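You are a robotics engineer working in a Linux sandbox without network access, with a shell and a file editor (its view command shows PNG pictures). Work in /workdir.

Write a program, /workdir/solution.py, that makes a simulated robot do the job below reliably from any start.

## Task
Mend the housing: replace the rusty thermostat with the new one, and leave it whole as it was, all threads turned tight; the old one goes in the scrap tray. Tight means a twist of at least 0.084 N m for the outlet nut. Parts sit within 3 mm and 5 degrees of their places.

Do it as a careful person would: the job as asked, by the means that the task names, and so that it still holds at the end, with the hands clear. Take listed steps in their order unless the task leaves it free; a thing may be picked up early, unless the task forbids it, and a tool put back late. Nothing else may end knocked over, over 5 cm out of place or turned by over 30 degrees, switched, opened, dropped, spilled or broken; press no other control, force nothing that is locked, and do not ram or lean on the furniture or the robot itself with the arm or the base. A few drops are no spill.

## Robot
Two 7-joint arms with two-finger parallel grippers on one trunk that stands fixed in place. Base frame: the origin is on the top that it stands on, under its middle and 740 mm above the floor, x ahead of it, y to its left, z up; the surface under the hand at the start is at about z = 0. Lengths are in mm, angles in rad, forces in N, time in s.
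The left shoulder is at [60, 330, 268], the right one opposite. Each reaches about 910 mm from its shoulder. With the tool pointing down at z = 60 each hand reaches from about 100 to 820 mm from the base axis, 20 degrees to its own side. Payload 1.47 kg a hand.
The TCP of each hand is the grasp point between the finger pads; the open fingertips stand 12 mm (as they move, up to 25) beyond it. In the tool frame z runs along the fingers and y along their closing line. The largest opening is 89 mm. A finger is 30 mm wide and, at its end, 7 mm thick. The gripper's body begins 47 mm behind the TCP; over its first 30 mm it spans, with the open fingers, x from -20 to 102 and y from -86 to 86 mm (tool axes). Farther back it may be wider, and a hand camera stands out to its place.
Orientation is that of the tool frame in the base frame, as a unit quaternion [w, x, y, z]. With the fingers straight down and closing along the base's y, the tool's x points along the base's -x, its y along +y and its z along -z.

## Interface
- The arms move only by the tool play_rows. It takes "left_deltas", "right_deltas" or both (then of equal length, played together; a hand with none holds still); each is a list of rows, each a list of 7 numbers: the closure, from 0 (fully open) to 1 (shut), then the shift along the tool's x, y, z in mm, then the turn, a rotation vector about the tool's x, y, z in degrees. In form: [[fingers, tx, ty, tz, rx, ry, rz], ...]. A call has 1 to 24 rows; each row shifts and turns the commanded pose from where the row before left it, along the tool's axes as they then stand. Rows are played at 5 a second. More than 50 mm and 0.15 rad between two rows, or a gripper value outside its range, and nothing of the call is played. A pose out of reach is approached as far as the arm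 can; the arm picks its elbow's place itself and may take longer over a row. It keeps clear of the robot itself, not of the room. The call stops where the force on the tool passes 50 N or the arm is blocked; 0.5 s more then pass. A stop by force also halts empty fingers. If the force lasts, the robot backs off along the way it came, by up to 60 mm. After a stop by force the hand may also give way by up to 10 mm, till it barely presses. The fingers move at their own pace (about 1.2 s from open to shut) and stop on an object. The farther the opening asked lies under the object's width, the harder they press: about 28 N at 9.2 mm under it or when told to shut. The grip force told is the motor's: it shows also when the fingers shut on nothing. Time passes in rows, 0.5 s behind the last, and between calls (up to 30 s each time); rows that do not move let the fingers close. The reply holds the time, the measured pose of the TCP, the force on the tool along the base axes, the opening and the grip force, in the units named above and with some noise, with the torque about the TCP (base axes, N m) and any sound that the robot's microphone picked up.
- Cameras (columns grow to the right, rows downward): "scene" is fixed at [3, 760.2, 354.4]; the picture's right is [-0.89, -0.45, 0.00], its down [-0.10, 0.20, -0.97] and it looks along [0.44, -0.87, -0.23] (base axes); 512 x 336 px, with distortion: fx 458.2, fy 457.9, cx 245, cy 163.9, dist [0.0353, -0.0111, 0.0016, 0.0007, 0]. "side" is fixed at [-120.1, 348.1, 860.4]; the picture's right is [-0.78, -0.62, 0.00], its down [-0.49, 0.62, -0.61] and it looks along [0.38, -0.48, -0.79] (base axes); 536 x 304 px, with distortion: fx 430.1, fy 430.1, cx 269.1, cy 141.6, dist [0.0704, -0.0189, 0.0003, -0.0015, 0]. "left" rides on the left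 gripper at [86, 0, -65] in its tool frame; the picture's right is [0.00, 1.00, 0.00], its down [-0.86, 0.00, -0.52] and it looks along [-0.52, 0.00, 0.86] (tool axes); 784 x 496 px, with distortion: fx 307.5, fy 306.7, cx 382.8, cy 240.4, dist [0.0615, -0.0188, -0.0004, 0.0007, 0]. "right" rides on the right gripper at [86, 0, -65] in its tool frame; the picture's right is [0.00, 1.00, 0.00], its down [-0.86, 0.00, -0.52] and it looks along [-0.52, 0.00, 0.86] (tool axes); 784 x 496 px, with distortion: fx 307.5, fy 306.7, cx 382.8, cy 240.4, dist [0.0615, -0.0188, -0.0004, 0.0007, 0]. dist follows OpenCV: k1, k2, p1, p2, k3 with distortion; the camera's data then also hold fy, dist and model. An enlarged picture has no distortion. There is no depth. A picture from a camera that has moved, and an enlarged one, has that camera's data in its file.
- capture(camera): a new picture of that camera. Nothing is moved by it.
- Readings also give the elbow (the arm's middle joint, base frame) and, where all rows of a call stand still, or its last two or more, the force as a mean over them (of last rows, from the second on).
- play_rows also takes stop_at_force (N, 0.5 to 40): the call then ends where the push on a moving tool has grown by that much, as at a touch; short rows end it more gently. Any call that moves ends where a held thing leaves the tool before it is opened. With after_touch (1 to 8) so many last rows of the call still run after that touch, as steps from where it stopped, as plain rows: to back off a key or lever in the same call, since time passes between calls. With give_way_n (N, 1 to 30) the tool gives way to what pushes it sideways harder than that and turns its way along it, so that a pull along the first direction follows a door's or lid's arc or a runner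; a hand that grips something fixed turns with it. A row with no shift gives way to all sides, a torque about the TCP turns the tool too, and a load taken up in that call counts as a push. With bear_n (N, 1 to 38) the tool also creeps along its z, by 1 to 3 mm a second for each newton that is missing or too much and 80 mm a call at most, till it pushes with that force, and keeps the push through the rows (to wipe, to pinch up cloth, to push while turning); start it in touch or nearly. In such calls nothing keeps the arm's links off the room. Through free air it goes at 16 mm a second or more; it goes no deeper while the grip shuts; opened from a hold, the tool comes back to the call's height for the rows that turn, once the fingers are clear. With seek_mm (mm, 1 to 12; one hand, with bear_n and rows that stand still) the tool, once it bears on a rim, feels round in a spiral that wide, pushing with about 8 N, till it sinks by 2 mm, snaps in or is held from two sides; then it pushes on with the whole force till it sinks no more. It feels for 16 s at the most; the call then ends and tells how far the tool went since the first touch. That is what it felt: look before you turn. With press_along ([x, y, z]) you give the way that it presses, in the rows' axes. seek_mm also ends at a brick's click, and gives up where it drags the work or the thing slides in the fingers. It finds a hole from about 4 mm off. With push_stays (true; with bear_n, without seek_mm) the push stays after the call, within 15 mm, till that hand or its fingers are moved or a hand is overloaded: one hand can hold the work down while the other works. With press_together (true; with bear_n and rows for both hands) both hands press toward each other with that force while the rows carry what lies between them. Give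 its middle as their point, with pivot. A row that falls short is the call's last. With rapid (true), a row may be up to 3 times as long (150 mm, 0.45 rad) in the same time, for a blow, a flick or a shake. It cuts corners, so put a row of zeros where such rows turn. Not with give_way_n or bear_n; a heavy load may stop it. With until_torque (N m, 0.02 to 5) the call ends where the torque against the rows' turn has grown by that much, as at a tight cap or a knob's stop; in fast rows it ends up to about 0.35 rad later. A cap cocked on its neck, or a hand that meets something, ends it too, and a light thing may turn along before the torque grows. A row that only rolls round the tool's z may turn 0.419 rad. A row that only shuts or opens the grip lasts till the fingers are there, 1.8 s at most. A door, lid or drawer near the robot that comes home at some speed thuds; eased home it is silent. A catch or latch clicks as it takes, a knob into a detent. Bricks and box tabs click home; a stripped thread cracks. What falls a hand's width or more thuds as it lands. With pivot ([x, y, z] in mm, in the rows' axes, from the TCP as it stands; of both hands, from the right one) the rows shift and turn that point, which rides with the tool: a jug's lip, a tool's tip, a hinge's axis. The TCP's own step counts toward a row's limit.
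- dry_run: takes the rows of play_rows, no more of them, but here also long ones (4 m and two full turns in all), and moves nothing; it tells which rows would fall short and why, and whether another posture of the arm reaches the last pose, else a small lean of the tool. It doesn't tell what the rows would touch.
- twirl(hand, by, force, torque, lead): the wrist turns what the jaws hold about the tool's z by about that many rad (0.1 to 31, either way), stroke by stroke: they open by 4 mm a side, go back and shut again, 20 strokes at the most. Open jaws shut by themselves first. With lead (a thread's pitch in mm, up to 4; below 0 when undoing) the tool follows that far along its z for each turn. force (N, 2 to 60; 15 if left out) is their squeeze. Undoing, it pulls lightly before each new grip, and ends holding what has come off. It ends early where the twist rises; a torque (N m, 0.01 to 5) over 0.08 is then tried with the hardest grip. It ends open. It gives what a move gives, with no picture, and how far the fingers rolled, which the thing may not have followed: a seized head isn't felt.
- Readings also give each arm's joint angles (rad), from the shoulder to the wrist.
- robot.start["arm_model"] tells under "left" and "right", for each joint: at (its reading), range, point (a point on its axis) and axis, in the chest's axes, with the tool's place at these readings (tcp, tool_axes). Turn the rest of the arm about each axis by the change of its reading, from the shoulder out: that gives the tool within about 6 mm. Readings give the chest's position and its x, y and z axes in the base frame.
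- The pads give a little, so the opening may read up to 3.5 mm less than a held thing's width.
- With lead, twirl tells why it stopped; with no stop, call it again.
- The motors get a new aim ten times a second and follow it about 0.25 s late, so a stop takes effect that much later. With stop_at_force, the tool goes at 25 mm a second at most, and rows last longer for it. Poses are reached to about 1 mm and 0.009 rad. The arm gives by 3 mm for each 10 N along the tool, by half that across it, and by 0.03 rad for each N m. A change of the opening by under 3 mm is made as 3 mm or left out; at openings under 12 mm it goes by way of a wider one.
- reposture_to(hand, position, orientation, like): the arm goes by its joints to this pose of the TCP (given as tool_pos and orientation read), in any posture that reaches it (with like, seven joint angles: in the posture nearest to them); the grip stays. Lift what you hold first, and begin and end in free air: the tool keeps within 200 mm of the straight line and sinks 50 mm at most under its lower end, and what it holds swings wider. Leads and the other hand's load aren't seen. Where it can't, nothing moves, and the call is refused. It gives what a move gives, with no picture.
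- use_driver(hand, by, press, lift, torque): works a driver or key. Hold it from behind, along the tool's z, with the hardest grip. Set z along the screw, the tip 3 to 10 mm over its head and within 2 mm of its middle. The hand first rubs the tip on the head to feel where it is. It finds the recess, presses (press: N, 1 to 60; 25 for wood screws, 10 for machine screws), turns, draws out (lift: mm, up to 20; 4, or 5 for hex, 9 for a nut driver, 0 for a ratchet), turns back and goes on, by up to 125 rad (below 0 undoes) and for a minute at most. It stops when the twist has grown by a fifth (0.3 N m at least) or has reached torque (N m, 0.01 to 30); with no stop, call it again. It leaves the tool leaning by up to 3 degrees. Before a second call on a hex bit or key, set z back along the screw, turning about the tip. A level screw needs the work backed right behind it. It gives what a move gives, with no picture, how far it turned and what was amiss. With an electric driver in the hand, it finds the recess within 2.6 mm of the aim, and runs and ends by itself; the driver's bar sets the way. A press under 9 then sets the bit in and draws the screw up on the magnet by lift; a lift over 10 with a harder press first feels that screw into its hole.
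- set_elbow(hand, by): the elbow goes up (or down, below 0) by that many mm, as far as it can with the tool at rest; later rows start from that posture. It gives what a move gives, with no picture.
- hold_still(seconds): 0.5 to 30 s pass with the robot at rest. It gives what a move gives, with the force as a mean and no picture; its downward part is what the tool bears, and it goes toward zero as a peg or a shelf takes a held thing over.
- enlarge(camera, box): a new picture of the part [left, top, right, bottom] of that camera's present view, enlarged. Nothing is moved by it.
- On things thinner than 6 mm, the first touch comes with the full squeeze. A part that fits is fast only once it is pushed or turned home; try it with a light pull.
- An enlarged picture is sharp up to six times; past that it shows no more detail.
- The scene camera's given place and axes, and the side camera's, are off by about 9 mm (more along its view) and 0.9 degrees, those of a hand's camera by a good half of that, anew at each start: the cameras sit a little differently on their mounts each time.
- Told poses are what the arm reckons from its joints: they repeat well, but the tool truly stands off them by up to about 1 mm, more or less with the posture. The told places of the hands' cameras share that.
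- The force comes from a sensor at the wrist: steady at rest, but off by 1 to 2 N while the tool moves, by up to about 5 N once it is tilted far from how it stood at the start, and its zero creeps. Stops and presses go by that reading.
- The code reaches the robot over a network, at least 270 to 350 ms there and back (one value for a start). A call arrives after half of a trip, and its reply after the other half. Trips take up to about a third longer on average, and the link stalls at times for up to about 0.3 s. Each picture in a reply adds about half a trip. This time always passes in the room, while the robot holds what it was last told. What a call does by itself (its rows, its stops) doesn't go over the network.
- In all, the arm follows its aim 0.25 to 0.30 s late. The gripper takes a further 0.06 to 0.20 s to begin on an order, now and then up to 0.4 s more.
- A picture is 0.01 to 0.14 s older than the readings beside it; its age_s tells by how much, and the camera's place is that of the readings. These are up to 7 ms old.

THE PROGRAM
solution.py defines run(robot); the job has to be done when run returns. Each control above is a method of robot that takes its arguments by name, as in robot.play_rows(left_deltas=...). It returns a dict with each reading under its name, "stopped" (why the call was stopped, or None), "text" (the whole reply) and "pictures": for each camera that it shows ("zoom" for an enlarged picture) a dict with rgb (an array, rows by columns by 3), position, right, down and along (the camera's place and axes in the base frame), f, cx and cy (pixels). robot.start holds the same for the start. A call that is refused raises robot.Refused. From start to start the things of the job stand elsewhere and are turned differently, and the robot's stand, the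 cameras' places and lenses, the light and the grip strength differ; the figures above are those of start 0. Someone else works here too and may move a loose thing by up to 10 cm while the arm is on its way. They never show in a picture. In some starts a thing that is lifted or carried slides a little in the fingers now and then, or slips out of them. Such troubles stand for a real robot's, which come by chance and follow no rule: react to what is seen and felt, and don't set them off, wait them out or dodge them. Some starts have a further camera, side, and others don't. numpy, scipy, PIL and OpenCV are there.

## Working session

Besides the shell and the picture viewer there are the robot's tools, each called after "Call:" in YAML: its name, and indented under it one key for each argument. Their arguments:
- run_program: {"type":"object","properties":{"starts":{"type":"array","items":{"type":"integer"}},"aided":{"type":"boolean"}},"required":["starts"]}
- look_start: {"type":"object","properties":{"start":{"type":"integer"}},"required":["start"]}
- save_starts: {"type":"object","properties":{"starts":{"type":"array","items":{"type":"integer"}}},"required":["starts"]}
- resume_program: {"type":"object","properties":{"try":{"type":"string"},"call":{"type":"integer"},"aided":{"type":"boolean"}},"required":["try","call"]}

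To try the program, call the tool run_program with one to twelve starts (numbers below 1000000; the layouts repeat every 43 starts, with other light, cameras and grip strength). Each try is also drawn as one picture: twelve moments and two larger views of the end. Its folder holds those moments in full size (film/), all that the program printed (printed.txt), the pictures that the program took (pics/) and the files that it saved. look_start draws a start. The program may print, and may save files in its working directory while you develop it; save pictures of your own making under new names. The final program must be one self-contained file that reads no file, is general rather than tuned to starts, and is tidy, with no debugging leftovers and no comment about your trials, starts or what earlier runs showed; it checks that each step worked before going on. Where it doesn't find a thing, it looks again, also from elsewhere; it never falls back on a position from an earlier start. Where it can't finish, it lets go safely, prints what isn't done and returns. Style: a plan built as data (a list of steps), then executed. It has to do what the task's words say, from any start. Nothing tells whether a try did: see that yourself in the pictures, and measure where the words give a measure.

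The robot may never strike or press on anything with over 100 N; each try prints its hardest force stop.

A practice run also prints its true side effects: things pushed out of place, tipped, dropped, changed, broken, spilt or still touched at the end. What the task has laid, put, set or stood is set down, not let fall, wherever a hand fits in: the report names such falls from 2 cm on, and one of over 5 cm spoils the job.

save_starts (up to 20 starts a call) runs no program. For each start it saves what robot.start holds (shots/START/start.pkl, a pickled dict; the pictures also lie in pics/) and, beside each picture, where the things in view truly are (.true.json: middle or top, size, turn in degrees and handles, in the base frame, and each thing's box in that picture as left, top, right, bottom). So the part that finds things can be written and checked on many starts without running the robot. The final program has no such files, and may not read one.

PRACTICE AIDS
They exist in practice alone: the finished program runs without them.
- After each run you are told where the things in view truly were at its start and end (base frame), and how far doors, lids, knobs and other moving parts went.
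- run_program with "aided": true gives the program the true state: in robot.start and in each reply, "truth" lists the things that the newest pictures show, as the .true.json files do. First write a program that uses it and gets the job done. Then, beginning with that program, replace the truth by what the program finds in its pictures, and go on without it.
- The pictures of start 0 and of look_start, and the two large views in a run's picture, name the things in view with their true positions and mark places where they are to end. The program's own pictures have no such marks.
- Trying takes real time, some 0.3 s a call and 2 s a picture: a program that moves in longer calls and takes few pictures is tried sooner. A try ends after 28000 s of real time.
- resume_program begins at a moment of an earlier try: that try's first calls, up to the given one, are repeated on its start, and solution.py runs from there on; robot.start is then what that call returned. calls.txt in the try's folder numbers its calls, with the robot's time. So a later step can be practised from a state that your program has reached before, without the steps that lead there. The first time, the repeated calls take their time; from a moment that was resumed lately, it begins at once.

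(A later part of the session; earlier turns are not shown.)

```bash
cd /workdir && ls && wc -l src/*.py && cat src/00_head.py src/10_solids.py
```

```text
D.json
D2.json
__pycache__
dims.py
dv.py
eng.py
lg.sh
lib0.py
lib1.py
mk.sh
mont.py
pics
runs
shots
solution.py
src
start0
summ.py
t1.py
t10.py
t11.py
t2.py
t3.py
t4.py
t5.py
t6.py
t7.py
t8.py
t9.py
tm.py
tools.py
tr.py
x1.py
x2.py
   83 src/00_head.py
  188 src/10_solids.py
  209 src/20_view.py
   87 src/25_parts.py
  152 src/30_arm.py
  540 src/40_job.py
   88 src/90_debug.py
 1347 total
"""Replace the rusty thermostat of the housing with the new one.

One arm does the job with its hand camera. Parts are found by their colours and
then measured by fitting the edges of simple solid models to the pictures.
Lengths are in mm, angles in degrees, and a pose is a 4 x 4 matrix.
"""
import dataclasses
import functools
import math

import cv2
import numpy as np
from scipy.optimize import least_squares
from scipy.spatial.transform import Rotation


# ---------------------------------------------------------------- poses

def pose_of(position=(0, 0, 0), turn=(0, 0, 0)):
    """The pose with this position and rotation vector."""
    pose = np.eye(4)
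    pose[:3, :3] = Rotation.from_rotvec(turn, degrees=True).as_matrix()
    pose[:3, 3] = position
    return pose


def upright(x, y, z, yaw=0.0):
    return pose_of((x, y, z), (0, 0, yaw))


def pointing_down(position, yaw, pitch=0.0):
    """A tool pose; at yaw 0 the camera is on the -x side, and pitch leans the fingers to it."""
    return upright(*position, yaw) @ pose_of(turn=(0, 180 + pitch, 0))


def shifted(pose, dx=0.0, dy=0.0, dz=0.0):
    return pose_of((dx, dy, dz)) @ pose


def nudged(pose, step):
    """The pose shifted by step[:3] and turned about its own origin by step[3:], in base axes."""
    moved = pose_of(turn=step[3:6]) @ pose
    moved[:3, 3] = pose[:3, 3] + step[:3]
    return moved


def inverse(pose):
    return np.linalg.inv(pose)


def apply(pose, points):
    return np.asarray(points, float) @ pose[:3, :3].T + pose[:3, 3]


def turn_of(pose):
    return Rotation.from_matrix(pose[:3, :3]).as_rotvec(degrees=True)


def yaw_of(pose):
    return math.degrees(math.atan2(-pose[0, 1], pose[1, 1]))


def tilt_of(pose):
    return math.degrees(math.acos(np.clip(pose[2, 2], -1, 1)))


def wrap(angle, period=360.0):
    return (angle + period / 2) % period - period / 2


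def length(vector):
    return float(np.linalg.norm(vector))


def unit(vectors):
    return vectors / (np.linalg.norm(vectors, axis=-1, keepdims=True) + 1e-12)


def apart(a, b):
    """The level distance between two poses."""
    return length(a[:2, 3] - b[:2, 3])


# ---------------------------------------------------------------- models of the parts

STUD = 49.0
STUD_TOP = 98.5


def ring(z, *circles, sides=40):
    """The outline at height z that is drawn tight round circles (x, y, radius)."""
    angles = (np.arange(sides) + 0.5) * 2 * math.pi / sides
    ways = np.c_[np.cos(angles), np.sin(angles)]
    circles = np.array(circles, float)
    outer = circles[np.argmax(ways @ circles[:, :2].T + circles[:, 2], axis=1)]
    radii = outer[:, 2:] / math.cos(math.pi / sides)
    return np.c_[outer[:, :2] + radii * ways, np.full(sides, float(z))]


def oblong(z, x0, x1, y0, y1, radius=0.0):
    corners = [(x, y, radius) for x in (x0 + radius, x1 - radius) for y in (y0 + radius, y1 - radius)]
    if radius:
        return ring(z, *corners, sides=24)
    return np.array([(x1, y1, z), (x0, y1, z), (x0, y0, z), (x1, y0, z)], float)


def edge_points(starts, ends, faces_a, faces_b, sharp):
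    """Rows of point, direction, the two faces' normals and sharpness, about 2 mm apart."""
    counts = np.maximum(1, np.round(np.linalg.norm(ends - starts, axis=1) / 2.03)).astype(int)
    index = np.repeat(np.arange(len(starts)), counts)
    share = np.concatenate([(np.arange(n) + 0.5) / n for n in counts])[:, None]
    way = (ends - starts)[index]
    sharp = np.broadcast_to(sharp, len(starts))
    return np.c_[starts[index] + share * way, unit(way), faces_a[index], faces_b[index], sharp[index]]


class Model:
    """Convex solids that hide one another, their edges, and patches of colour."""

    def __init__(self, solids=(), edges=None, patches=()):
        self.solids = list(solids)
        self.edges = np.zeros((0, 13)) if edges is None else edges
        self.patches = list(patches)

    def __add__(self, other):
        return Model(self.solids + other.solids, np.r_[self.edges, other.edges], self.patches + other.patches)

    def at(self, pose):
        turn, edges = pose[:3, :3], self.edges.copy()
        edges[:, :12] = (edges[:, :12].reshape(-1, 3) @ turn.T).reshape(-1, 12)
        edges[:, :3] += pose[:3, 3]
        back = inverse(pose)
        return Model([planes @ back for planes in self.solids], edges,
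                     [(colour, apply(pose, points)) for colour, points in self.patches])

    def blind(self):
        """The same solids as a mere screen."""
        return Model(self.solids)

    def plain(self):
        """The same solids and edges without colours."""
        return Model(self.solids, self.edges)

    def hides(self, points, eye):
        hidden = np.zeros(len(points), bool)
        for planes in self.solids:
            height = points @ planes[:, :3].T + planes[:, 3] + 0.1
            rate = (eye - points) @ planes[:, :3].T + 1e-9
            crossing = -height / rate
            enters = np.where(rate < 0, crossing, 0).max(axis=1)
            leaves = np.where(rate > 0, crossing, 1).min(axis=1)
            hidden |= np.maximum(enters, 0) < np.minimum(leaves, 1)
        return hidden

    def outline(self, eye):
        """The edge rows that are seen from a place."""
        sight = unit(eye - self.edges[:, :3])
        a = (self.edges[:, 6:9] * sight).sum(axis=1) > 0
        b = (self.edges[:, 9:12] * sight).sum(axis=1) > 0
        sharp = self.edges[:, 12]
        edges = self.edges[((a != b) & (sharp >= 0)) | (a & b & (sharp > 0))]
        return edges[~self.hides(edges[:, :3], eye)]


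def solid(low, high, rims=(0, 1)):
    """The body between two rings; a rim shows always (1), as an outline only (0) or never (-1)."""
    after = lambda rows: np.roll(rows, -1, axis=0)
    sides = unit(np.cross(after(high) - low, high - after(low)))
    caps = [sign * unit(np.cross(r - r.mean(axis=0), after(r) - r).sum(axis=0))
            for sign, r in ((-1, low), (1, high))]
    normals = np.r_[sides, caps]
    planes = np.c_[normals, -(normals @ np.r_[low, high].T).max(axis=1)]
    edges = [edge_points(r, after(r), sides, np.tile(cap, (len(r), 1)), rim)
             for r, cap, rim in zip((low, high), caps, rims)]
    corner = (sides * after(sides)).sum(axis=1) < 0.7
    edges.append(edge_points(after(low), after(high), sides, after(sides), corner))
    return Model([planes], np.concatenate(edges))


def prism(outline, top, rims=(0, 1)):
    return solid(outline, np.c_[outline[:, :2], np.full(len(outline), float(top))], rims)


def hole(outline):
    """A line on a face that looks up."""
    up = np.tile([0.0, 0.0, 1.0], (len(outline), 1))
    return Model(edges=edge_points(outline, np.roll(outline, -1, axis=0), up, up, 1))


def patch(colour, *points):
    return Model(patches=[(colour, np.concatenate([np.atleast_2d(p) for p in points]).astype(float))])


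def total(models):
    return sum(models, Model())


def dots(z, radius, x=0.0, y=0.0, count=8):
    return ring(z, (x, y, radius), sides=count)


def flange(z):
    return ring(z, (0, 0, 35.9), (-STUD, 0, 11.9), (STUD, 0, 11.9), sides=64)


def stud_model():
    shank = prism(dots(62, 3.8, count=16), 97, (0, 0))
    return shank + solid(dots(97, 3.8, count=16), dots(STUD_TOP, 3, count=16), (-1, 1))


def housing_model():
    """Origin on the table between the studs, x along them, y away from the blue sensor."""
    corners = [(x, y) for x in (-1, 1) for y in (-1, 1)]
    return (prism(oblong(0, -70, 70, -50, 50, 14.5), 11, (-1, 1))
            + total(hole(dots(11, 4.25, 56 * x, 36 * y, 16)) for x, y in corners)
            + prism(dots(11, 32.8, count=40), 50, (-1, -1))
            + prism(flange(50), 62) + hole(dots(62, 27.5, count=40))
            + total(stud_model().at(upright(x, 0, 0)) for x in (-STUD, STUD))
            + prism(dots(30, 7.2, count=20), 57.3).at(pose_of((0, 0, 28), (90, 0, 0)))
            + patch("metal", [(a * x, b * y, 11) for x, y in corners for a, b in ((64, 22), (42, 44))])
            + patch("table", [(a * x, b * y, 0) for x, y in corners for a, b in ((88, 30), (82, 60), (45, 68))]))


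def gasket_model():
    return (prism(flange(0), 3) + hole(dots(3, 22.5, count=32))
            + prism(oblong(0, -12, 12, -60, -20, 5.4), 3, (-1, 1))
            + patch("green", oblong(3, -7, 7, -55, -43)))


def outlet_model():
    section = lambda radius: dots(0, radius, count=32)
    bend = [pose_of((0, 15, 34), (-angle, 0, 0)) @ pose_of((0, -15, 0)) for angle in np.linspace(0, 81.8, 6)]
    path = [pose_of((0, 0, 30.5))] + bend + [bend[-1] @ pose_of((0, 0, 47.7))]
    boss = prism(dots(8, 10.4, count=28), 19.3) + hole(dots(19.3, 4.6, count=20))
    return (prism(flange(0), 8) + total(boss.at(upright(x, 0, 0)) for x in (-STUD, STUD))
            + prism(dots(8, 28.2, count=40), 18.3, (0, 0))
            + solid(dots(18.3, 28.2, count=40), dots(30.5, 15.8, count=40), (-1, -1))
            + total(solid(apply(a, section(15.8)), apply(b, section(15.8)), (-1, -1))
                    for a, b in zip(path, path[1:]))
            + prism(section(16.9), 5, (0, 0)).at(path[-1])
            + patch("metal", [(x, y, 50 + y / 7) for x in (-8, 8) for y in (10, 25, 40, 55)])
            + patch("metal", [(x * a, y, z) for x in (-1, 1)
                              for a, y, z in ((55, 0, 15), (34, 8, 8), (34, -8, 8), (20, -15, 15))]))


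def nut_model():
    return (prism(dots(0, 8.3, count=24), 0.8, (-1, 1)) + prism(dots(0.8, 6.5, count=6), 10)
            + hole(dots(10, 3.8, count=16)))


def thermostat_body():
    return (prism(dots(24.3, 27, count=60), 26.5)
            + solid(dots(26.5, 18.6, count=40), dots(30.5, 16, count=40), (1, 1))
            + prism(dots(0, 16, count=24), 24.3).blind())


def thermostat_model():
    return thermostat_body() + solid(oblong(26.5, -19, 19, -6, 6), oblong(42.2, -13, 13, -6, 6), (-1, 1))


def tray_model():
    return (solid(oblong(0, -73, 73, -73, 73, 11), oblong(27, -75, 75, -75, 75, 11))
            + patch("brass", oblong(15, -60, 60, -60, 60), dots(15, 55))
            + patch("table", oblong(15, -92, 92, -50, 50), oblong(15, -50, 50, -92, 92)))


def blob(colour, z, inner, outer):
    """Patches for a lump of one colour that stands alone on the table."""
    return patch(colour, dots(z, inner), dots(z, inner / 2, count=4)) + patch("table", dots(z, outer, count=12))
```

```bash
cd /workdir && cat src/20_view.py src/25_parts.py
```

```text
# ---------------------------------------------------------------- pictures

def colour_classes(rgb):
    """For each kind of surface, which pixels have its colour; the table's blue sets the balance."""
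    red, green, blue = np.log(cv2.GaussianBlur(rgb, (0, 0), 0.8) + 6).transpose(2, 0, 1)
    warm, leafy, light = red - blue, green - (red + blue) / 2, (red + green + blue) / 3
    lit = light[::4, ::4] > np.percentile(light[::4, ::4], 45)
    bluest = lit & (warm[::4, ::4] <= np.percentile(warm[::4, ::4][lit], 35))
    warm, leafy, light = (a - np.median(a[::4, ::4][bluest]) for a in (warm, leafy, light))
    brass = ((warm > 0.8) & (leafy > 0.1)) | ((warm > 0.5) & (leafy > 0.06) & (light > 0.55))
    glare = rgb.max(axis=2) > 238
    rust = (warm > 0.65) & (leafy < 0.08) & ~brass
    return {"table": (warm < 0.31) & (np.abs(leafy) < 0.12) & (light > -1.4) & (light < 0.55),
            "metal": ((warm > 0.3) & (warm < 0.65) & (np.abs(leafy) < 0.1)) | glare,
            "green": (warm < 0.6) & (leafy > 0.15),
            "brass": brass | glare,
            "rust": rust,
            "low": brass | rust}


class View:
    """A picture with its camera's pose and the things that stand in its way."""

    def __init__(self, picture, pose, screen, tool=None):
        self.pose, self.screen, self.tool = pose, screen, tool
        self.focal = np.array([picture["f"], picture.get("fy", picture["f"])])
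        self.centre = np.array([picture["cx"], picture["cy"]])
        self.dist = np.array(picture.get("dist", np.zeros(5)), float)
        self.rgb = np.asarray(picture["rgb"])
        self.size = np.array(self.rgb.shape[1::-1])
        smooth = cv2.GaussianBlur(self.rgb.astype(np.float32), (0, 0), 0.6)
        self.tone = np.log(smooth + 25)
        self.colours = colour_classes(smooth)

    @property
    def eye(self):
        return self.pose[:3, 3]

    def project(self, points, pose=None):
        """Pixel places; points outside the field of view go far off the picture."""
        pose = self.pose if pose is None else pose
        local = (points - pose[:3, 3]) @ pose[:3, :3]
        depth = np.maximum(local[:, 2], 1e-3)
        x, y = local[:, 0] / depth, local[:, 1] / depth
        k1, k2, p1, p2, _ = self.dist
        r = np.minimum(x * x + y * y, 3.0)
        gain = 1 + k1 * r + k2 * r * r
        x, y = np.clip(x, -9, 9), np.clip(y, -9, 9)
        bent = np.c_[x * gain + 2 * p1 * x * y + p2 * (r + 2 * x * x),
                     y * gain + 2 * p2 * x * y + p1 * (r + 2 * y * y)]
        return bent * self.focal + self.centre

    def inside(self, pixels, margin=2):
        return ((pixels > margin) & (pixels < self.size - 1 - margin)).all(axis=1)

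    def has(self, colour, points, unseen=0.0):
        """1 where a point's pixel has the colour and 0 where not."""
        pixels = self.project(points)
        shown = self.inside(pixels)
        columns, rows = np.round(pixels[shown]).astype(int).T
        found = np.full(len(points), unseen, np.float32)
        found[shown] = np.where(self.covered[rows, columns], unseen, self.colours[colour][rows, columns])
        return found

    def covered(self):
        """The pixels that the hand and its load take up."""
        columns, rows = np.meshgrid(*(np.arange(4, n, 8) for n in self.size))
        pixels = np.c_[columns.ravel(), rows.ravel()].astype(float)
        flat = cv2.undistortPoints(((pixels - self.centre) / self.focal)[:, None], np.eye(3), self.dist)[:, 0]
        far = apply(self.pose, np.c_[flat, np.ones(len(flat))] * 1000)
        mask = self.screen.hides(far, self.eye).reshape(rows.shape).astype(np.uint8)
        return cv2.resize(mask, tuple(self.size), interpolation=cv2.INTER_NEAREST) > 0

    def contrast(self, pixels, normals, reach):
        """How strongly the colour changes across each line, every half pixel within reach."""
        offsets = np.arange(-reach - 0.5, reach + 0.6, 0.5)
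        across = pixels[:, None] + offsets[:, None] * normals[:, None]
        along = (normals[:, ::-1] * (1, -1))[:, None]
        tone = sum(cv2.remap(self.tone, (across + k * along).astype(np.float32), None, cv2.INTER_LINEAR,
                             borderMode=cv2.BORDER_REPLICATE) for k in (-1, 0, 1)) / 3
        change = tone[:, 2:] - tone[:, :-2]
        grey = change.mean(axis=2)
        return np.sqrt(grey ** 2 + 3 * ((change - grey[..., None]) ** 2).sum(axis=2))


class Lines:
    """The edges of a model that a view should show, and the contrast found across them."""

    def __init__(self, view, model, pose, reach, screen):
        edges = model.outline(apply(inverse(pose), view.eye))
        points, ways = apply(pose, edges[:, :3]), edges[:, 3:6] @ pose[:3, :3].T
        pixels = view.project(points)
        along = view.project(points + 0.1 * ways) - pixels
        shown = view.inside(pixels, 4) & (np.linalg.norm(along, axis=1) > 0.02)
        shown[shown] = ~(view.screen + screen).hides(points[shown], view.eye)
        self.view, self.reach, self.origin = view, reach, pose[:3, 3]
        self.points, self.pixels = points[shown], pixels[shown]
        self.normals = unit(along[shown])[:, ::-1] * (1, -1)
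        self.contrast = (view.contrast(self.pixels, self.normals, reach) if shown.any()
                         else np.zeros((0, int(4 * reach + 1))))

    def slopes(self):
        """Pixels across each line for a shift by 1 mm and a turn by 1 degree about each axis."""
        moves = [*np.eye(3), *(np.cross(axis, self.points - self.origin) * math.pi / 180 for axis in np.eye(3))]
        return np.stack([((self.view.project(self.points + 0.1 * move) - self.pixels) * self.normals).sum(axis=1)
                         for move in moves], axis=1) * 10

    def matches(self):
        """For each line, the offset of the likeliest edge in the picture and how clear it is."""
        c = self.contrast
        offsets = np.arange(1, c.shape[1] - 1) * 0.5 - self.reach
        before, middle, after = c[:, :-2], c[:, 1:-1], c[:, 2:]
        peaks = np.where((middle >= before) & (middle > after), middle, 0)
        best = np.argmax(np.sqrt(peaks) * np.exp(-(offsets / self.reach) ** 2), axis=1)
        pick = lambda table: table[np.arange(len(best)), best]
        bend = np.minimum(pick(before) - 2 * pick(middle) + pick(after), -1e-6)
        fine = np.clip(0.25 * (pick(before) - pick(after)) / bend, -0.25, 0.25)
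        return offsets[best] + fine, np.clip((pick(peaks) - 0.02) / 0.06, 0, 1)


def robust_step(slopes, offsets, clarity, spread, drift):
    """The least-squares step that brings lines onto their edges, held by a prior."""
    step = np.zeros(slopes.shape[1])
    for scale in (2.0, 1.2, 0.8, 0.6):
        weights = clarity / (1 + ((offsets - slopes @ step) / scale) ** 2) ** 2
        prior = 1 / np.maximum(spread, 1e-4) ** 2
        step = np.linalg.solve(slopes.T @ (slopes * weights[:, None]) + np.diag(prior),
                               slopes.T @ (weights * offsets) - prior * drift)
    return step


def best_step(lines, spread):
    """The step within the spread that lays the lines on the most contrast."""
    slopes = np.concatenate([l.slopes() for l in lines])
    contrast = np.minimum(np.concatenate([l.contrast for l in lines]), 0.12).astype(np.float32)
    reach, rows = lines[0].reach, np.arange(len(slopes))[:, None]
    random, step = np.random.default_rng(0), np.zeros(6)
    for share in (1.0, 0.5, 0.25, 0.12):
        blur = cv2.GaussianBlur(contrast, (31, 1), 0.5 + 0.5 * share * reach)
        blur[:, [0, -1]] = contrast.mean()
        trials = np.r_[[step], step + share * spread * random.normal(size=(500, 6))]
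        columns = np.clip(np.round(2 * (slopes @ trials.T + reach)), 0, 4 * reach).astype(int)
        step = trials[np.argmax(blur[rows, columns].sum(axis=0))]
    return step


def fit(model, pose, views, spread, screen=Model(), reaches=(14, 6, 3, 2, 2)):
    """Refine a pose on the model's edges. Returns it and the share of the edges that were found.

    spread tells how far off the pose may be: mm along and degrees about the base axes."""
    spread, drift, support = np.array(spread, float), np.zeros(6), 0.0
    for reach in reaches:
        lines = [Lines(view, model, pose, reach, screen) for view in views]
        if sum(len(l.points) for l in lines) < 15:
            return pose, 0.0
        if reach > 4:
            step = best_step(lines, spread * reach / reaches[0])
        else:
            slopes = np.concatenate([l.slopes() for l in lines])
            offsets, clarity = np.concatenate([l.matches() for l in lines], axis=1)
            step = robust_step(slopes, offsets, clarity, spread, drift)
            support = float(np.mean(clarity * (np.abs(offsets - slopes @ step) < 0.8)))
        pose, drift = nudged(pose, step), drift + step
    return pose, support


def likely_places(view, model, around, radius, yaws, cell, count=3):
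    """The upright poses near a place at which the picture best shows the model's colours."""
    margin = int(max(np.abs(points[:, :2]).max() for _, points in model.patches) * 1.5 / cell) + 1
    side = 2 * int(radius / cell) + 1
    steps = (np.arange(side + 2 * margin) - side // 2 - margin) * cell
    xs, ys = np.meshgrid(around[0] + steps, around[1] + steps, indexing="ij")

    @functools.cache
    def layer(colour, z):
        found = view.has(colour, np.c_[xs.ravel(), ys.ravel(), np.full(xs.size, z)], unseen=0.3)
        return cv2.GaussianBlur(found.reshape(xs.shape), (0, 0), 0.6)

    def agreement(colour, points):
        cells = np.round(points[:, :2] / cell).astype(int) + margin
        return sum(layer(colour, 6.0 * round(z / 6))[i:i + side, j:j + side]
                   for (i, j), z in zip(cells, points[:, 2])) / len(points)

    best, best_yaw = np.zeros((side, side)), np.zeros((side, side))
    for yaw in yaws:
        turn = upright(0, 0, 0, yaw)
        score = math.prod(0.1 + agreement(colour, apply(turn, points)) for colour, points in model.patches)
        best_yaw[score > best] = yaw
        best = np.maximum(best, score)
    places = []
    for _ in range(count):
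        i, j = np.unravel_index(np.argmax(best), best.shape)
        if best[i, j] < 0.55 ** len(model.patches):
            break
        places.append(upright(xs[i + margin, 0], ys[0, j + margin], 0, best_yaw[i, j]))
        best[max(0, i - 5):i + 6, max(0, j - 5):j + 6] = 0
    return places


def fingers(opening):
    """The room that the fingers take up, in tool axes."""
    tip = 26 - max(0.0, opening - 30) ** 2 / 300
    inner = opening / 2 - 0.5
    finger = (solid(oblong(-12, -17, 18, inner, inner + 19), oblong(tip, -16, 16, inner, inner + 9))
              + solid(oblong(-47, -20, 22, inner, inner + 52), oblong(-12, -17, 20, inner, inner + 21)))
    return (finger + finger.at(upright(0, 0, 0, 180))).blind()


# ---------------------------------------------------------------- the parts

@dataclasses.dataclass(frozen=True, eq=False)
class Part:
    """A thing of the job. Its grasp is a tool pose in its own axes, its seat a pose in the housing's."""
    name: str
    model: Model
    period: float = 360.0           # it looks the same when turned by this much
    round: bool = False             # its colours don't tell how it is turned
    radius: float = 70.0            # the room it takes on the table
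    seat: np.ndarray = None
    grasp: np.ndarray = None
    width: float = 0.0              # between the shut jaws
    opening: float = 0.0            # of the jaws on the way to it
    hover: float = 45.0             # the height over the grasp at which the fingers are clear of it
    entry: float = 0.0              # the height over its seat at which it first meets the housing


def nut(name, x):
    return Part(name, nut_model() + blob("brass", 5, 5, 16), period=60, round=True, radius=25,
                seat=upright(x, 0, 85), grasp=pointing_down((0, 0, 26.5), 90), width=13, opening=24, hover=25, entry=13.5)


def thermostat(name, colour):
    return Part(name, thermostat_model() + blob(colour, 24, 17, 40), period=180, round=True, radius=45,
                seat=upright(0, 0, 35), grasp=pointing_down((0, 0, 56.3), 0), width=12, opening=30, entry=3)


HOUSING = Part("housing", housing_model())
TRAY = Part("scrap tray", tray_model(), period=90)
NUTS = (nut("first nut", -STUD), nut("second nut", STUD))
OUTLET = Part("outlet", outlet_model(), seat=upright(0, 0, 65), grasp=pointing_down((0, 8, 61), 90),
              width=32, opening=52, entry=33.5)
GASKET = Part("gasket", gasket_model(), radius=65, seat=upright(0, 0, 62), grasp=pointing_down((0, -50, 25.6), -90),
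              width=24, opening=40, entry=36.5)
RUSTY = thermostat("rusty thermostat", "rust")
NEW = thermostat("new thermostat", "brass")


def colour_share(view, model, pose):
    """How well the least fitting patch of a model shows its colour."""
    return min(float(view.has(colour, apply(pose, points), unseen=0.5).mean()) for colour, points in model.patches)


def recognise(view, part, model, around, radius, screen=Model(), slack=1.0):
    """The upright pose near a place where a part shows best, and how well (0 if nowhere)."""
    yaws = [0] if part.round else np.arange(0, part.period, 7.5)
    best = None, 0.0
    for place in likely_places(view, model, around, radius, yaws, 2.5 if part.radius < 30 else 4):
        turns = np.arange(0, part.period, 20) if part.round else [0]
        spread = (3 + 2 * slack, 3 + 2 * slack, 2 * slack, 0.2, 0.2, 6)
        rough = [fit(model, place @ upright(0, 0, 0, turn), [view], spread, screen, (14, 6, 3)) for turn in turns]
        pose, _ = max(rough, key=lambda result: result[1])
        pose, support = fit(model, pose, [view], (1, 1, slack, 0.2, 0.2, 3), screen, (5, 3, 2, 2))
        score = support * min(1.0, colour_share(view, model, pose) / 0.45)
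        if score > best[1]:
            best = pose, score
    return best


class TableMap:
    """Where pictures have shown the bare table, and where at most something low stands on it."""
    CELL, CORNER, SHAPE = 5.0, np.array([-100.0, -600.0]), (220, 240)

    def __init__(self):
        self.cells = self.CORNER + self.CELL * np.moveaxis(np.indices(self.SHAPE), 0, -1)
        self.bare, self.low = np.zeros(self.SHAPE, bool), np.zeros(self.SHAPE, bool)

    def add(self, view):
        points = np.c_[self.cells.reshape(-1, 2), np.zeros(self.bare.size)]
        near = np.linalg.norm(points - view.eye, axis=1) < 2 * view.eye[2]
        self.bare |= (near & (view.has("table", points) > 0)).reshape(self.SHAPE)
        self.low |= (near & (view.has("low", points) > 0)).reshape(self.SHAPE)

    def disc(self, centre, radius):
        return np.linalg.norm(self.cells - centre[:2], axis=2) < radius

    def room(self, free):
        """For each cell, the distance to the nearest one that isn't free; specks don't count."""
        free = cv2.morphologyEx(np.pad(free, 3).astype(np.uint8), cv2.MORPH_CLOSE, np.ones((3, 3), np.uint8))
        return self.CELL * cv2.distanceTransform(free, cv2.DIST_L2, 5)[3:-3, 3:-3]

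    def at(self, table, places):
        index = np.clip(np.round((places - self.CORNER) / self.CELL).astype(int), 0, np.array(self.SHAPE) - 1)
        return table[index[..., 0], index[..., 1]]
```

```bash
cd /workdir && cat src/30_arm.py src/90_debug.py; cat mk.sh lg.sh tr.py dv.py
```

```text
# ---------------------------------------------------------------- the arm

FULL_OPENING = 88.8
CAMERA = pose_of((86.2, 0, -64.0), (0, -31.13, 0)) @ upright(0, 0, 0, 90)
TRAVEL_HEIGHT = 205.0
ROLL_RANGE = 145.0


class Setback(Exception):
    """Something went otherwise than planned; the step may be tried again."""


class Arm:
    """One arm: it keeps the commanded pose, and how far the tool truly stands off it."""

    def __init__(self, robot, side):
        self.robot, self.side = robot, side
        self.sign = 1 if side == "left" else -1
        self.readings = dict(robot.start)
        joint = robot.start["arm_model"][side]["point"][1]
        self.shoulder = np.add(robot.start["chest position"], np.array(joint) @ robot.start["chest axes"])
        self.command = self.told()
        self.error = np.zeros(6)
        self.opening = self.width
        self.mount = np.eye(4)

    def reading(self, name):
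        return self.readings[f"{self.side}_{name}"]

    def told(self):
        w, x, y, z = self.reading("orientation")
        return pose_of(self.reading("tool_pos"), Rotation.from_quat([x, y, z, w]).as_rotvec(degrees=True))

    @property
    def width(self):
        return float(self.reading("gripper_width"))

    @property
    def pose(self):
        return nudged(self.command, self.error)

    def easy_yaw(self, position):
        """The tool's yaw at a place with the last joint in the middle of its range."""
        x, y = np.subtract(position[:2], self.shoulder[:2])
        return math.degrees(math.atan2(y, x)) + 180

    def roll(self, pose):
        """About how far the last joint is turned from its middle at a tool pose."""
        return wrap(yaw_of(pose) - self.easy_yaw(pose[:3, 3]))

    def reaches(self, pose):
        wrist = apply(pose, (0, 0, -225)) - self.shoulder
        return length(wrist) < 706 and length(wrist[:2]) > 140

    def row(self, shift=(0, 0, 0), turn=(0, 0, 0)):
        closure = float(np.clip(1 - self.opening / FULL_OPENING, 0, 1))
        return [closure] + [round(float(value), 1) for value in (*shift, *turn)]

    def rows_through(self, goals, step):
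        """Rows from the commanded pose through the goals that keep the last joint off its stops."""
        rows, now = [], self.command
        joint = self.sign * math.degrees(self.reading("joint angles")[6])
        for goal in goals:
            start, goal = now, nudged(goal, -self.error)
            sweep = wrap(yaw_of(goal) - yaw_of(start))
            joint += sweep - wrap(self.easy_yaw(goal[:3, 3]) - self.easy_yaw(start[:3, 3]))
            sweep, joint = sweep + wrap(joint) - joint, wrap(joint)
            lean = turn_of(upright(0, 0, 0, -sweep) @ goal @ inverse(start))
            way = goal[:3, 3] - start[:3, 3]
            count = math.ceil(max(length(way) / step, math.hypot(sweep, length(lean)) / 8.2, 1))
            for share in np.arange(1, count + 1) / count:
                between = nudged(nudged(start, [*way * share, *lean * share]), [0, 0, 0, 0, 0, sweep * share])
                change = inverse(now) @ between
                rows.append(self.row(change[:3, 3], turn_of(change)))
                now = now @ pose_of(rows[-1][1:4], rows[-1][4:])
        return rows

    def play(self, rows, **options):
        """Play rows. Returns why they were stopped, or None."""
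        for first in range(0, len(rows), 24):
            batch, before = rows[first:first + 24], self.told()
            reply = self.robot.play_rows(**{self.side + "_deltas": batch}, **options)
            self.readings.update(reply)
            end = functools.reduce(lambda pose, row: pose @ pose_of(row[1:4], row[4:]), batch, self.command)
            if reply["stopped"]:
                self.catch_up(before, end)
                return reply["stopped"]
            self.command = end
        return None

    def catch_up(self, before, end):
        """Work out where the commanded pose was left by a call that stopped short of its end."""
        told, way = self.told(), unit(end[:3, 3] - self.command[:3, 3])
        guess = shifted(self.command, *way * (way @ (told[:3, 3] - before[:3, 3])))
        if length(turn_of(inverse(self.command) @ end)) > 3:
            guess = nudged(guess, [0, 0, 0, 0, 0, yaw_of(told) - yaw_of(guess)])
        astray = length(guess[:3, 3] - told[:3, 3]) > 3 or length(turn_of(inverse(guess) @ told)) > 2
        self.command = told if astray else guess

    def move(self, *goals, step=45.0):
        """Go through free air."""
        stopped = self.play(self.rows_through(goals, step))
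        if stopped:
            raise Setback(f"the {self.side} arm was stopped: {stopped}")
        if length(self.told()[:3, 3] - self.command[:3, 3]) > 8:
            self.command = self.told()
            raise Setback(f"the {self.side} arm fell short of its goal")

    def travel(self, goal, height=TRAVEL_HEIGHT):
        """Go up, over and down to a pose."""
        now = self.pose
        if apart(now, goal) < 4 and length(turn_of(inverse(now) @ goal)) < 10:
            return self.move(goal)
        over = [shifted(pose, dz=height - pose[2, 3]) for pose in (now, goal) if pose[2, 3] < height - 1]
        return self.move(*over, goal)

    def feel(self, goal, force=4.0, step=4.0):
        """Go slowly to a pose. Returns whether something was met on the way."""
        return self.play(self.rows_through([goal], step), stop_at_force=force) is not None

    def grip(self, opening):
        self.opening = opening
        self.play([self.row()])

    def wait(self, seconds):
        self.readings.update(self.robot.hold_still(seconds=seconds))

    def twist(self):
        """The torque about the vertical that the tool meets, as the mean of a few readings."""
        readings = [self.reading("wrist_torque")[2]]
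        for _ in range(2):
            self.wait(0.5)
            readings.append(self.reading("wrist_torque")[2])
        return float(np.mean(readings))

    def raise_elbow(self):
        """Bring the elbow back over the line from shoulder to wrist if it has swung aside."""
        x, y = unit((apply(self.command, (0, 0, -150)) - self.shoulder)[:2])
        if abs(np.subtract(self.reading("elbow"), self.shoulder) @ (-y, x, 0)) > 45:
            self.readings.update(self.robot.set_elbow(hand=self.side, by=150))

    def look(self, free=True):
        """A picture of the hand camera. In free air its place also tells where the tool stands."""
        picture = self.robot.capture(camera=self.side)["pictures"][self.side]
        axes = Rotation.from_matrix(np.c_[picture["right"], picture["down"], picture["along"]])
        told = pose_of(picture["position"], axes.as_rotvec(degrees=True))
        tool = told @ inverse(CAMERA)
        if free:
            self.error = np.r_[tool[:3, 3] - self.command[:3, 3], turn_of(tool @ inverse(self.command))]
        return View(picture, told @ self.mount, fingers(self.width).at(tool), tool)




# ================================================================ development harness
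import pickle, os, sys, time, traceback, inspect
np.set_printoptions(suppress=True, precision=2, linewidth=200)
_ALL = {p.name: p for p in (HOUSING, TRAY, *NUTS, OUTLET, GASKET, RUSTY, NEW)}
_S = dict(calls=0, t=0.0, pics=0, truth=[])
def _f(p): return f"[{p[0,3]:.1f} {p[1,3]:.1f} {p[2,3]:.1f} y{yaw_of(p):.1f} t{min(tilt_of(p),180-tilt_of(p)) if tilt_of(p)>150 else tilt_of(p):.1f}]"
class _Rob:
    def __init__(s, r): s._r = r; s.start = r.start; s.Refused = r.Refused
    def __getattr__(s, n):
        f = getattr(s._r, n)
        def g(**k):
            _S['calls'] += 1
            rep = f(**k)
            if n not in ('play_rows', 'capture', 'hold_still'): print(f"{rep.get('time', 0):6.1f} #{_S['calls']} {n} {k} ->", {q: rep.get(f"{k.get('hand')}_{q}") for q in ('tool_pos', 'elbow', 'wrist_torque', 'gripper_width')}, *[l[:300] for l in rep['text'].split('\n') if not l.startswith(('left_', 'right_', 'chest', 'time'))])
            _S['t'] = rep.get('time', _S['t']); _S['truth'] = rep.get('truth', _S['truth']); _S['last'] = rep
            return rep
        return g
def _who(n=2):
    return '<'.join(fr.function for fr in inspect.stack(0)[1:8] if not fr.function.startswith('_') and fr.function not in ('attempt','run','<genexpr>','<listcomp>'))[:40]
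_play = Arm.play
def _dplay(self, rows, **o):
    r = _play(self, rows, **o)
    ex = [l[:130] for l in _S['last']['text'].split('\n') if not l.startswith(('left_', 'right_', 'chest', 'time', 'hardest')) and 'joints allow' not in l]
    print(f"{_S['t']:6.1f} #{_S['calls']} {self.side[0]} {_who():28s} {_f(self.pose)} told-cmd {self.told()[:3,3]-self.command[:3,3]} F {self.reading('wrist_force')} Tz {self.reading('wrist_torque')[2]} w {self.width} q7 {math.degrees(self.reading('joint angles')[6]):.0f} el {[int(v) for v in self.reading('elbow')]}", *ex)
    return r
Arm.play = _dplay
_look = Arm.look
def _dlook(self, free=True):
    v = _look(self, free); _S['pics'] += 1; v.n = _S['calls']
    pic = dict(_S['last']['pictures'][self.side]); pic['rgb'] = cv2.imencode('.png', np.asarray(pic['rgb']))[1]
    pickle.dump(dict(pic=pic, pose=v.pose, tool=v.tool, w=self.width, truth=_S['truth']), open(f"v{v.n}.pkl", 'wb'))
    print(f"       #{v.n} look err {self.error}", ' '.join(f"<{t['name']} {t['centre']} {t['yaw']} {t['tilt']}>" for t in _S['truth'] if 'centre' in t and not any(k in t['name'] for k in ('leaflet', 'board', 'tray'))))
    return v
Arm.look = _dlook
_fit = fit; _FITS = []
def fit(model, pose, views, spread, screen=Model(), reaches=(14, 6, 3, 2, 2)):
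    p, s = _fit(model, pose, views, spread, screen, reaches)
    if len(reaches) > 3:
        name = next((k for k, q in _ALL.items() if q.model is model), 'model')
        print(f"           fit {name} {_f(p)} sup {s:.2f} moved {p[:3,3]-pose[:3,3]}")
        _FITS.append((views[0].n, name, p, s, pose))
    return p, s
def _state(job):
    enc = lambda d: {k.name: v for k, v in d.items()}
    st = {k: v for k, v in job.__dict__.items() if k not in ('arms', 'arm', 'table', 'poses', 'scores', 'seated', 'held')}
    return dict(rest=st, arms=[{k: v for k, v in a.__dict__.items() if k != 'robot'} for a in job.arms], arm=job.arm and job.arm.side,
                table=job.table.__dict__, poses=enc(job.poses), scores=enc(job.scores), seated=[p.name for p in job.seated], held=job.held and job.held.name, calls=_S['calls'])
def _restore(robot, path):
    st = pickle.load(open(path, 'rb')); job = Job.__new__(Job); job.__dict__.update(st['rest'])
    job.arms = []
    for d in st['arms']:
        a = Arm.__new__(Arm); a.__dict__.update(d); a.robot = robot; job.arms.append(a)
    job.arm = next((a for a in job.arms if a.side == st['arm']), None)
    job.table = TableMap(); job.table.__dict__.update(st['table'])
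    job.poses = {_ALL[k]: v for k, v in st['poses'].items()}; job.scores = {_ALL[k]: v for k, v in st['scores'].items()}
    job.seated = {_ALL[k] for k in st['seated']}; job.held = _ALL.get(st['held']); _S['calls'] = st['calls']
    return job
_attempt = attempt
def attempt(job, *step):
    i = [s[0] for s in PLAN].index(step[0])
    pickle.dump(_state(job), open(f'state{i}.pkl', 'wb'))
    print(f"=== STEP {i} {step[0]} after call {_S['calls']} t {_S['t']} cpu {time.process_time():.0f}")
    if i >= _STOP:
        if _EXPERIMENT: _EXPERIMENT(job)
        raise KeyboardInterrupt
    r = _attempt(job, *step)
    if i == 2: print('MOUNT', job.arm.mount[:3, 3], turn_of(job.arm.mount), _f(job.poses[HOUSING]), {k.name: (_f(job.poses[k]), round(v, 2)) for k, v in job.scores.items()})
    return r
_run = run
def run(robot):
    global Job
    robot = _Rob(robot); out = sys.stdout; sys.stdout = open('log.txt', 'w', buffering=1)
    try:
        if _RESUME:
            job = _restore(robot, _RESUME[0]); _S['job'] = job
            if _EXPERIMENT: _EXPERIMENT(job)
            else:
                for step in PLAN[_RESUME[1]:]:
                    if not attempt(job, *step): print('NOT DONE'); break
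        else: _run(robot)
    except KeyboardInterrupt: print('STOPPED HERE', _S['calls'])
    except Exception: traceback.print_exc(file=sys.stdout)
    pickle.dump(_FITS, open('fits.pkl', 'wb')); print('END', _S['t'], _S['calls'], 'pics', _S['pics'], 'cpu', time.process_time())
    sys.stdout = out; L = open('log.txt').read().split('\n')
    print('\n'.join([l[:120] for l in L if l.startswith(('setback', 'NOT DONE', 'END', 'STOPPED')) or 'Error' in l][-5:]))
_STOP = 99; _RESUME = None; _EXPERIMENT = None
# usage: sh mk.sh [final | 'python lines']
cat src/00_head.py src/10_solids.py src/20_view.py src/25_parts.py src/30_arm.py src/40_job.py > eng.py
if [ "$1" = final ]; then cp eng.py solution.py; else cat eng.py src/90_debug.py > solution.py; printf '%s\n' "$1" >> solution.py; fi
python3 -c "import solution"
# usage: sh lg.sh run start [from-step [to-step]]
awk -v a="${3:-0}" -v b="${4:-99}" '/^=== STEP/{s=$3} s>=a && s<=b' runs/$1_start$2/log.txt | sed -e 's/ \(left\|right\) joints allow.*//' -e 's/told-cmd \[[^]]*\] //' -e 's/move<travel<go/go/' 
# usage: python3 tr.py run_start name-regex [from-step to-step]  -> truth of matching things whenever it changes
import sys,re
L=open(f'runs/{sys.argv[1]}/log.txt').read().split('\n'); a=int(sys.argv[3]) if len(sys.argv)>3 else 0; b=int(sys.argv[4]) if len(sys.argv)>4 else 99
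n=int(sys.argv[5]) if len(sys.argv)>5 else 30
s=0; last=None; t=''
for l in L:
    if l.startswith('=== STEP'): s=int(l.split()[2])
    if not a<=s<=b: continue
    m=re.match(r' *([\d.]+) #\d+ \w (\S+)',l)
    if m: t=m.group(1)+' '+m.group(2)[:24]
    if l.startswith(('setback','===')): print(l[:100]); n-=1
    if 'look err' in l:
        x=' '.join(q for q in re.findall(r'<[^>]*>',l) if re.search(sys.argv[2],q)).replace('.0','')
        if x!=last: print(t,l.split()[0],x); n-=1
        last=x
    if n<=0: break
from eng import *
import pickle
def campose(pic):
    T=np.eye(4); R=np.c_[pic['right'],pic['down'],pic['along']]; u,s,vt=np.linalg.svd(R); T[:3,:3]=u@vt; T[:3,3]=pic['position']; return T
CAM=np.eye(4); CAM[:3,:3]=np.c_[[0,1,0],[-.8565,0,-.5162],[-.5162,0,.8565]]; CAM[:3,3]=[86,0,-65]
def load(run,name,w=88.8):
    d=pickle.load(open(f'/workdir/runs/{run}/{name}.pkl','rb')); pic=d['pic']; T=campose(pic); st=d['st']; h=d.get('h')
    if h:
        w=st[h+'_gripper_width']; q=st[h+'_orientation']; tool=np.eye(4); tool[:3,:3]=Rotation.from_quat([*q[1:],q[0]]).as_matrix(); tool[:3,3]=st[h+'_tool_pos']
    else: tool=T@inverse(CAM)
    v=View(pic,T,fingers(w).at(tool)); v.told=T; v.tool=tool; v.truth=st.get('truth',[]); v.name=run+'/'+name; v.w=w
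    return v
def draw(v,items,scale=2,box=None,screen=Model(),pad=30):
    L=[Lines(v,m,p,2,screen) for m,p in items]
    px=np.concatenate([l.pixels for l in L])
    if box is None:
        if len(px)==0: box=[0,0,784,496]
        else:
            lo=np.maximum(px.min(0)-pad,0).astype(int); hi=np.minimum(px.max(0)+pad,v.size).astype(int); box=[*lo,*hi]
    x0,y0,x1,y1=box; scale=min(784/(x1-x0),600/(y1-y0))
    im=(255*(v.rgb[y0:y1,x0:x1]/255.)**0.75).astype(np.uint8)
    im=cv2.resize(im,None,fx=scale,fy=scale,interpolation=cv2.INTER_CUBIC)
    for l in L:
        if not len(l.pixels): continue
        o,c=l.matches()
        for p,oo,cc in zip(l.pixels,o,c):
            q=((p-[x0,y0]+0.5)*scale-0.5)*16
            cv2.circle(im,(int(q[0]),int(q[1])),16,(0,255,0) if cc>0.5 and abs(oo)<0.8 else (255,0,0),-1,cv2.LINE_AA,4)
    out=np.zeros((600,784,3),np.uint8); im=im[:600,:784]; out[:im.shape[0],:im.shape[1]]=im
    cv2.putText(out,getattr(v,'name',''),(5,18),0,0.6,(255,255,0),1)
    return out
def sheet(ims,nc=2,name='/tmp/o.png'):
    ims=list(ims)
    while len(ims)%nc: ims.append(ims[0]*0)
    im=np.vstack([np.hstack(ims[i:i+nc]) for i in range(0,len(ims),nc)])
    if im.shape[1]>1600: im=cv2.resize(im,None,fx=1600/im.shape[1],fy=1600/im.shape[1],interpolation=cv2.INTER_AREA)
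    cv2.imwrite(name,im[...,::-1])
def V(run,n):
    d=pickle.load(open(f'/workdir/runs/{run}/v{n}.pkl','rb')); pic=dict(d['pic']); pic['rgb']=cv2.imdecode(pic['rgb'],1)
    v=View(pic,d['pose'],fingers(d['w']).at(d['tool']),d['tool']); v.truth=d['truth']; v.name=f'{run}/{n}'; v.w=d['w']; return v
def F(run): return pickle.load(open(f'/workdir/runs/{run}/fits.pkl','rb'))
def f(p): return f"[{p[0,3]:.1f} {p[1,3]:.1f} {p[2,3]:.1f} y{yaw_of(p):.1f} t{tilt_of(p):.1f}]"
np.set_printoptions(suppress=True, precision=2, linewidth=200)
```

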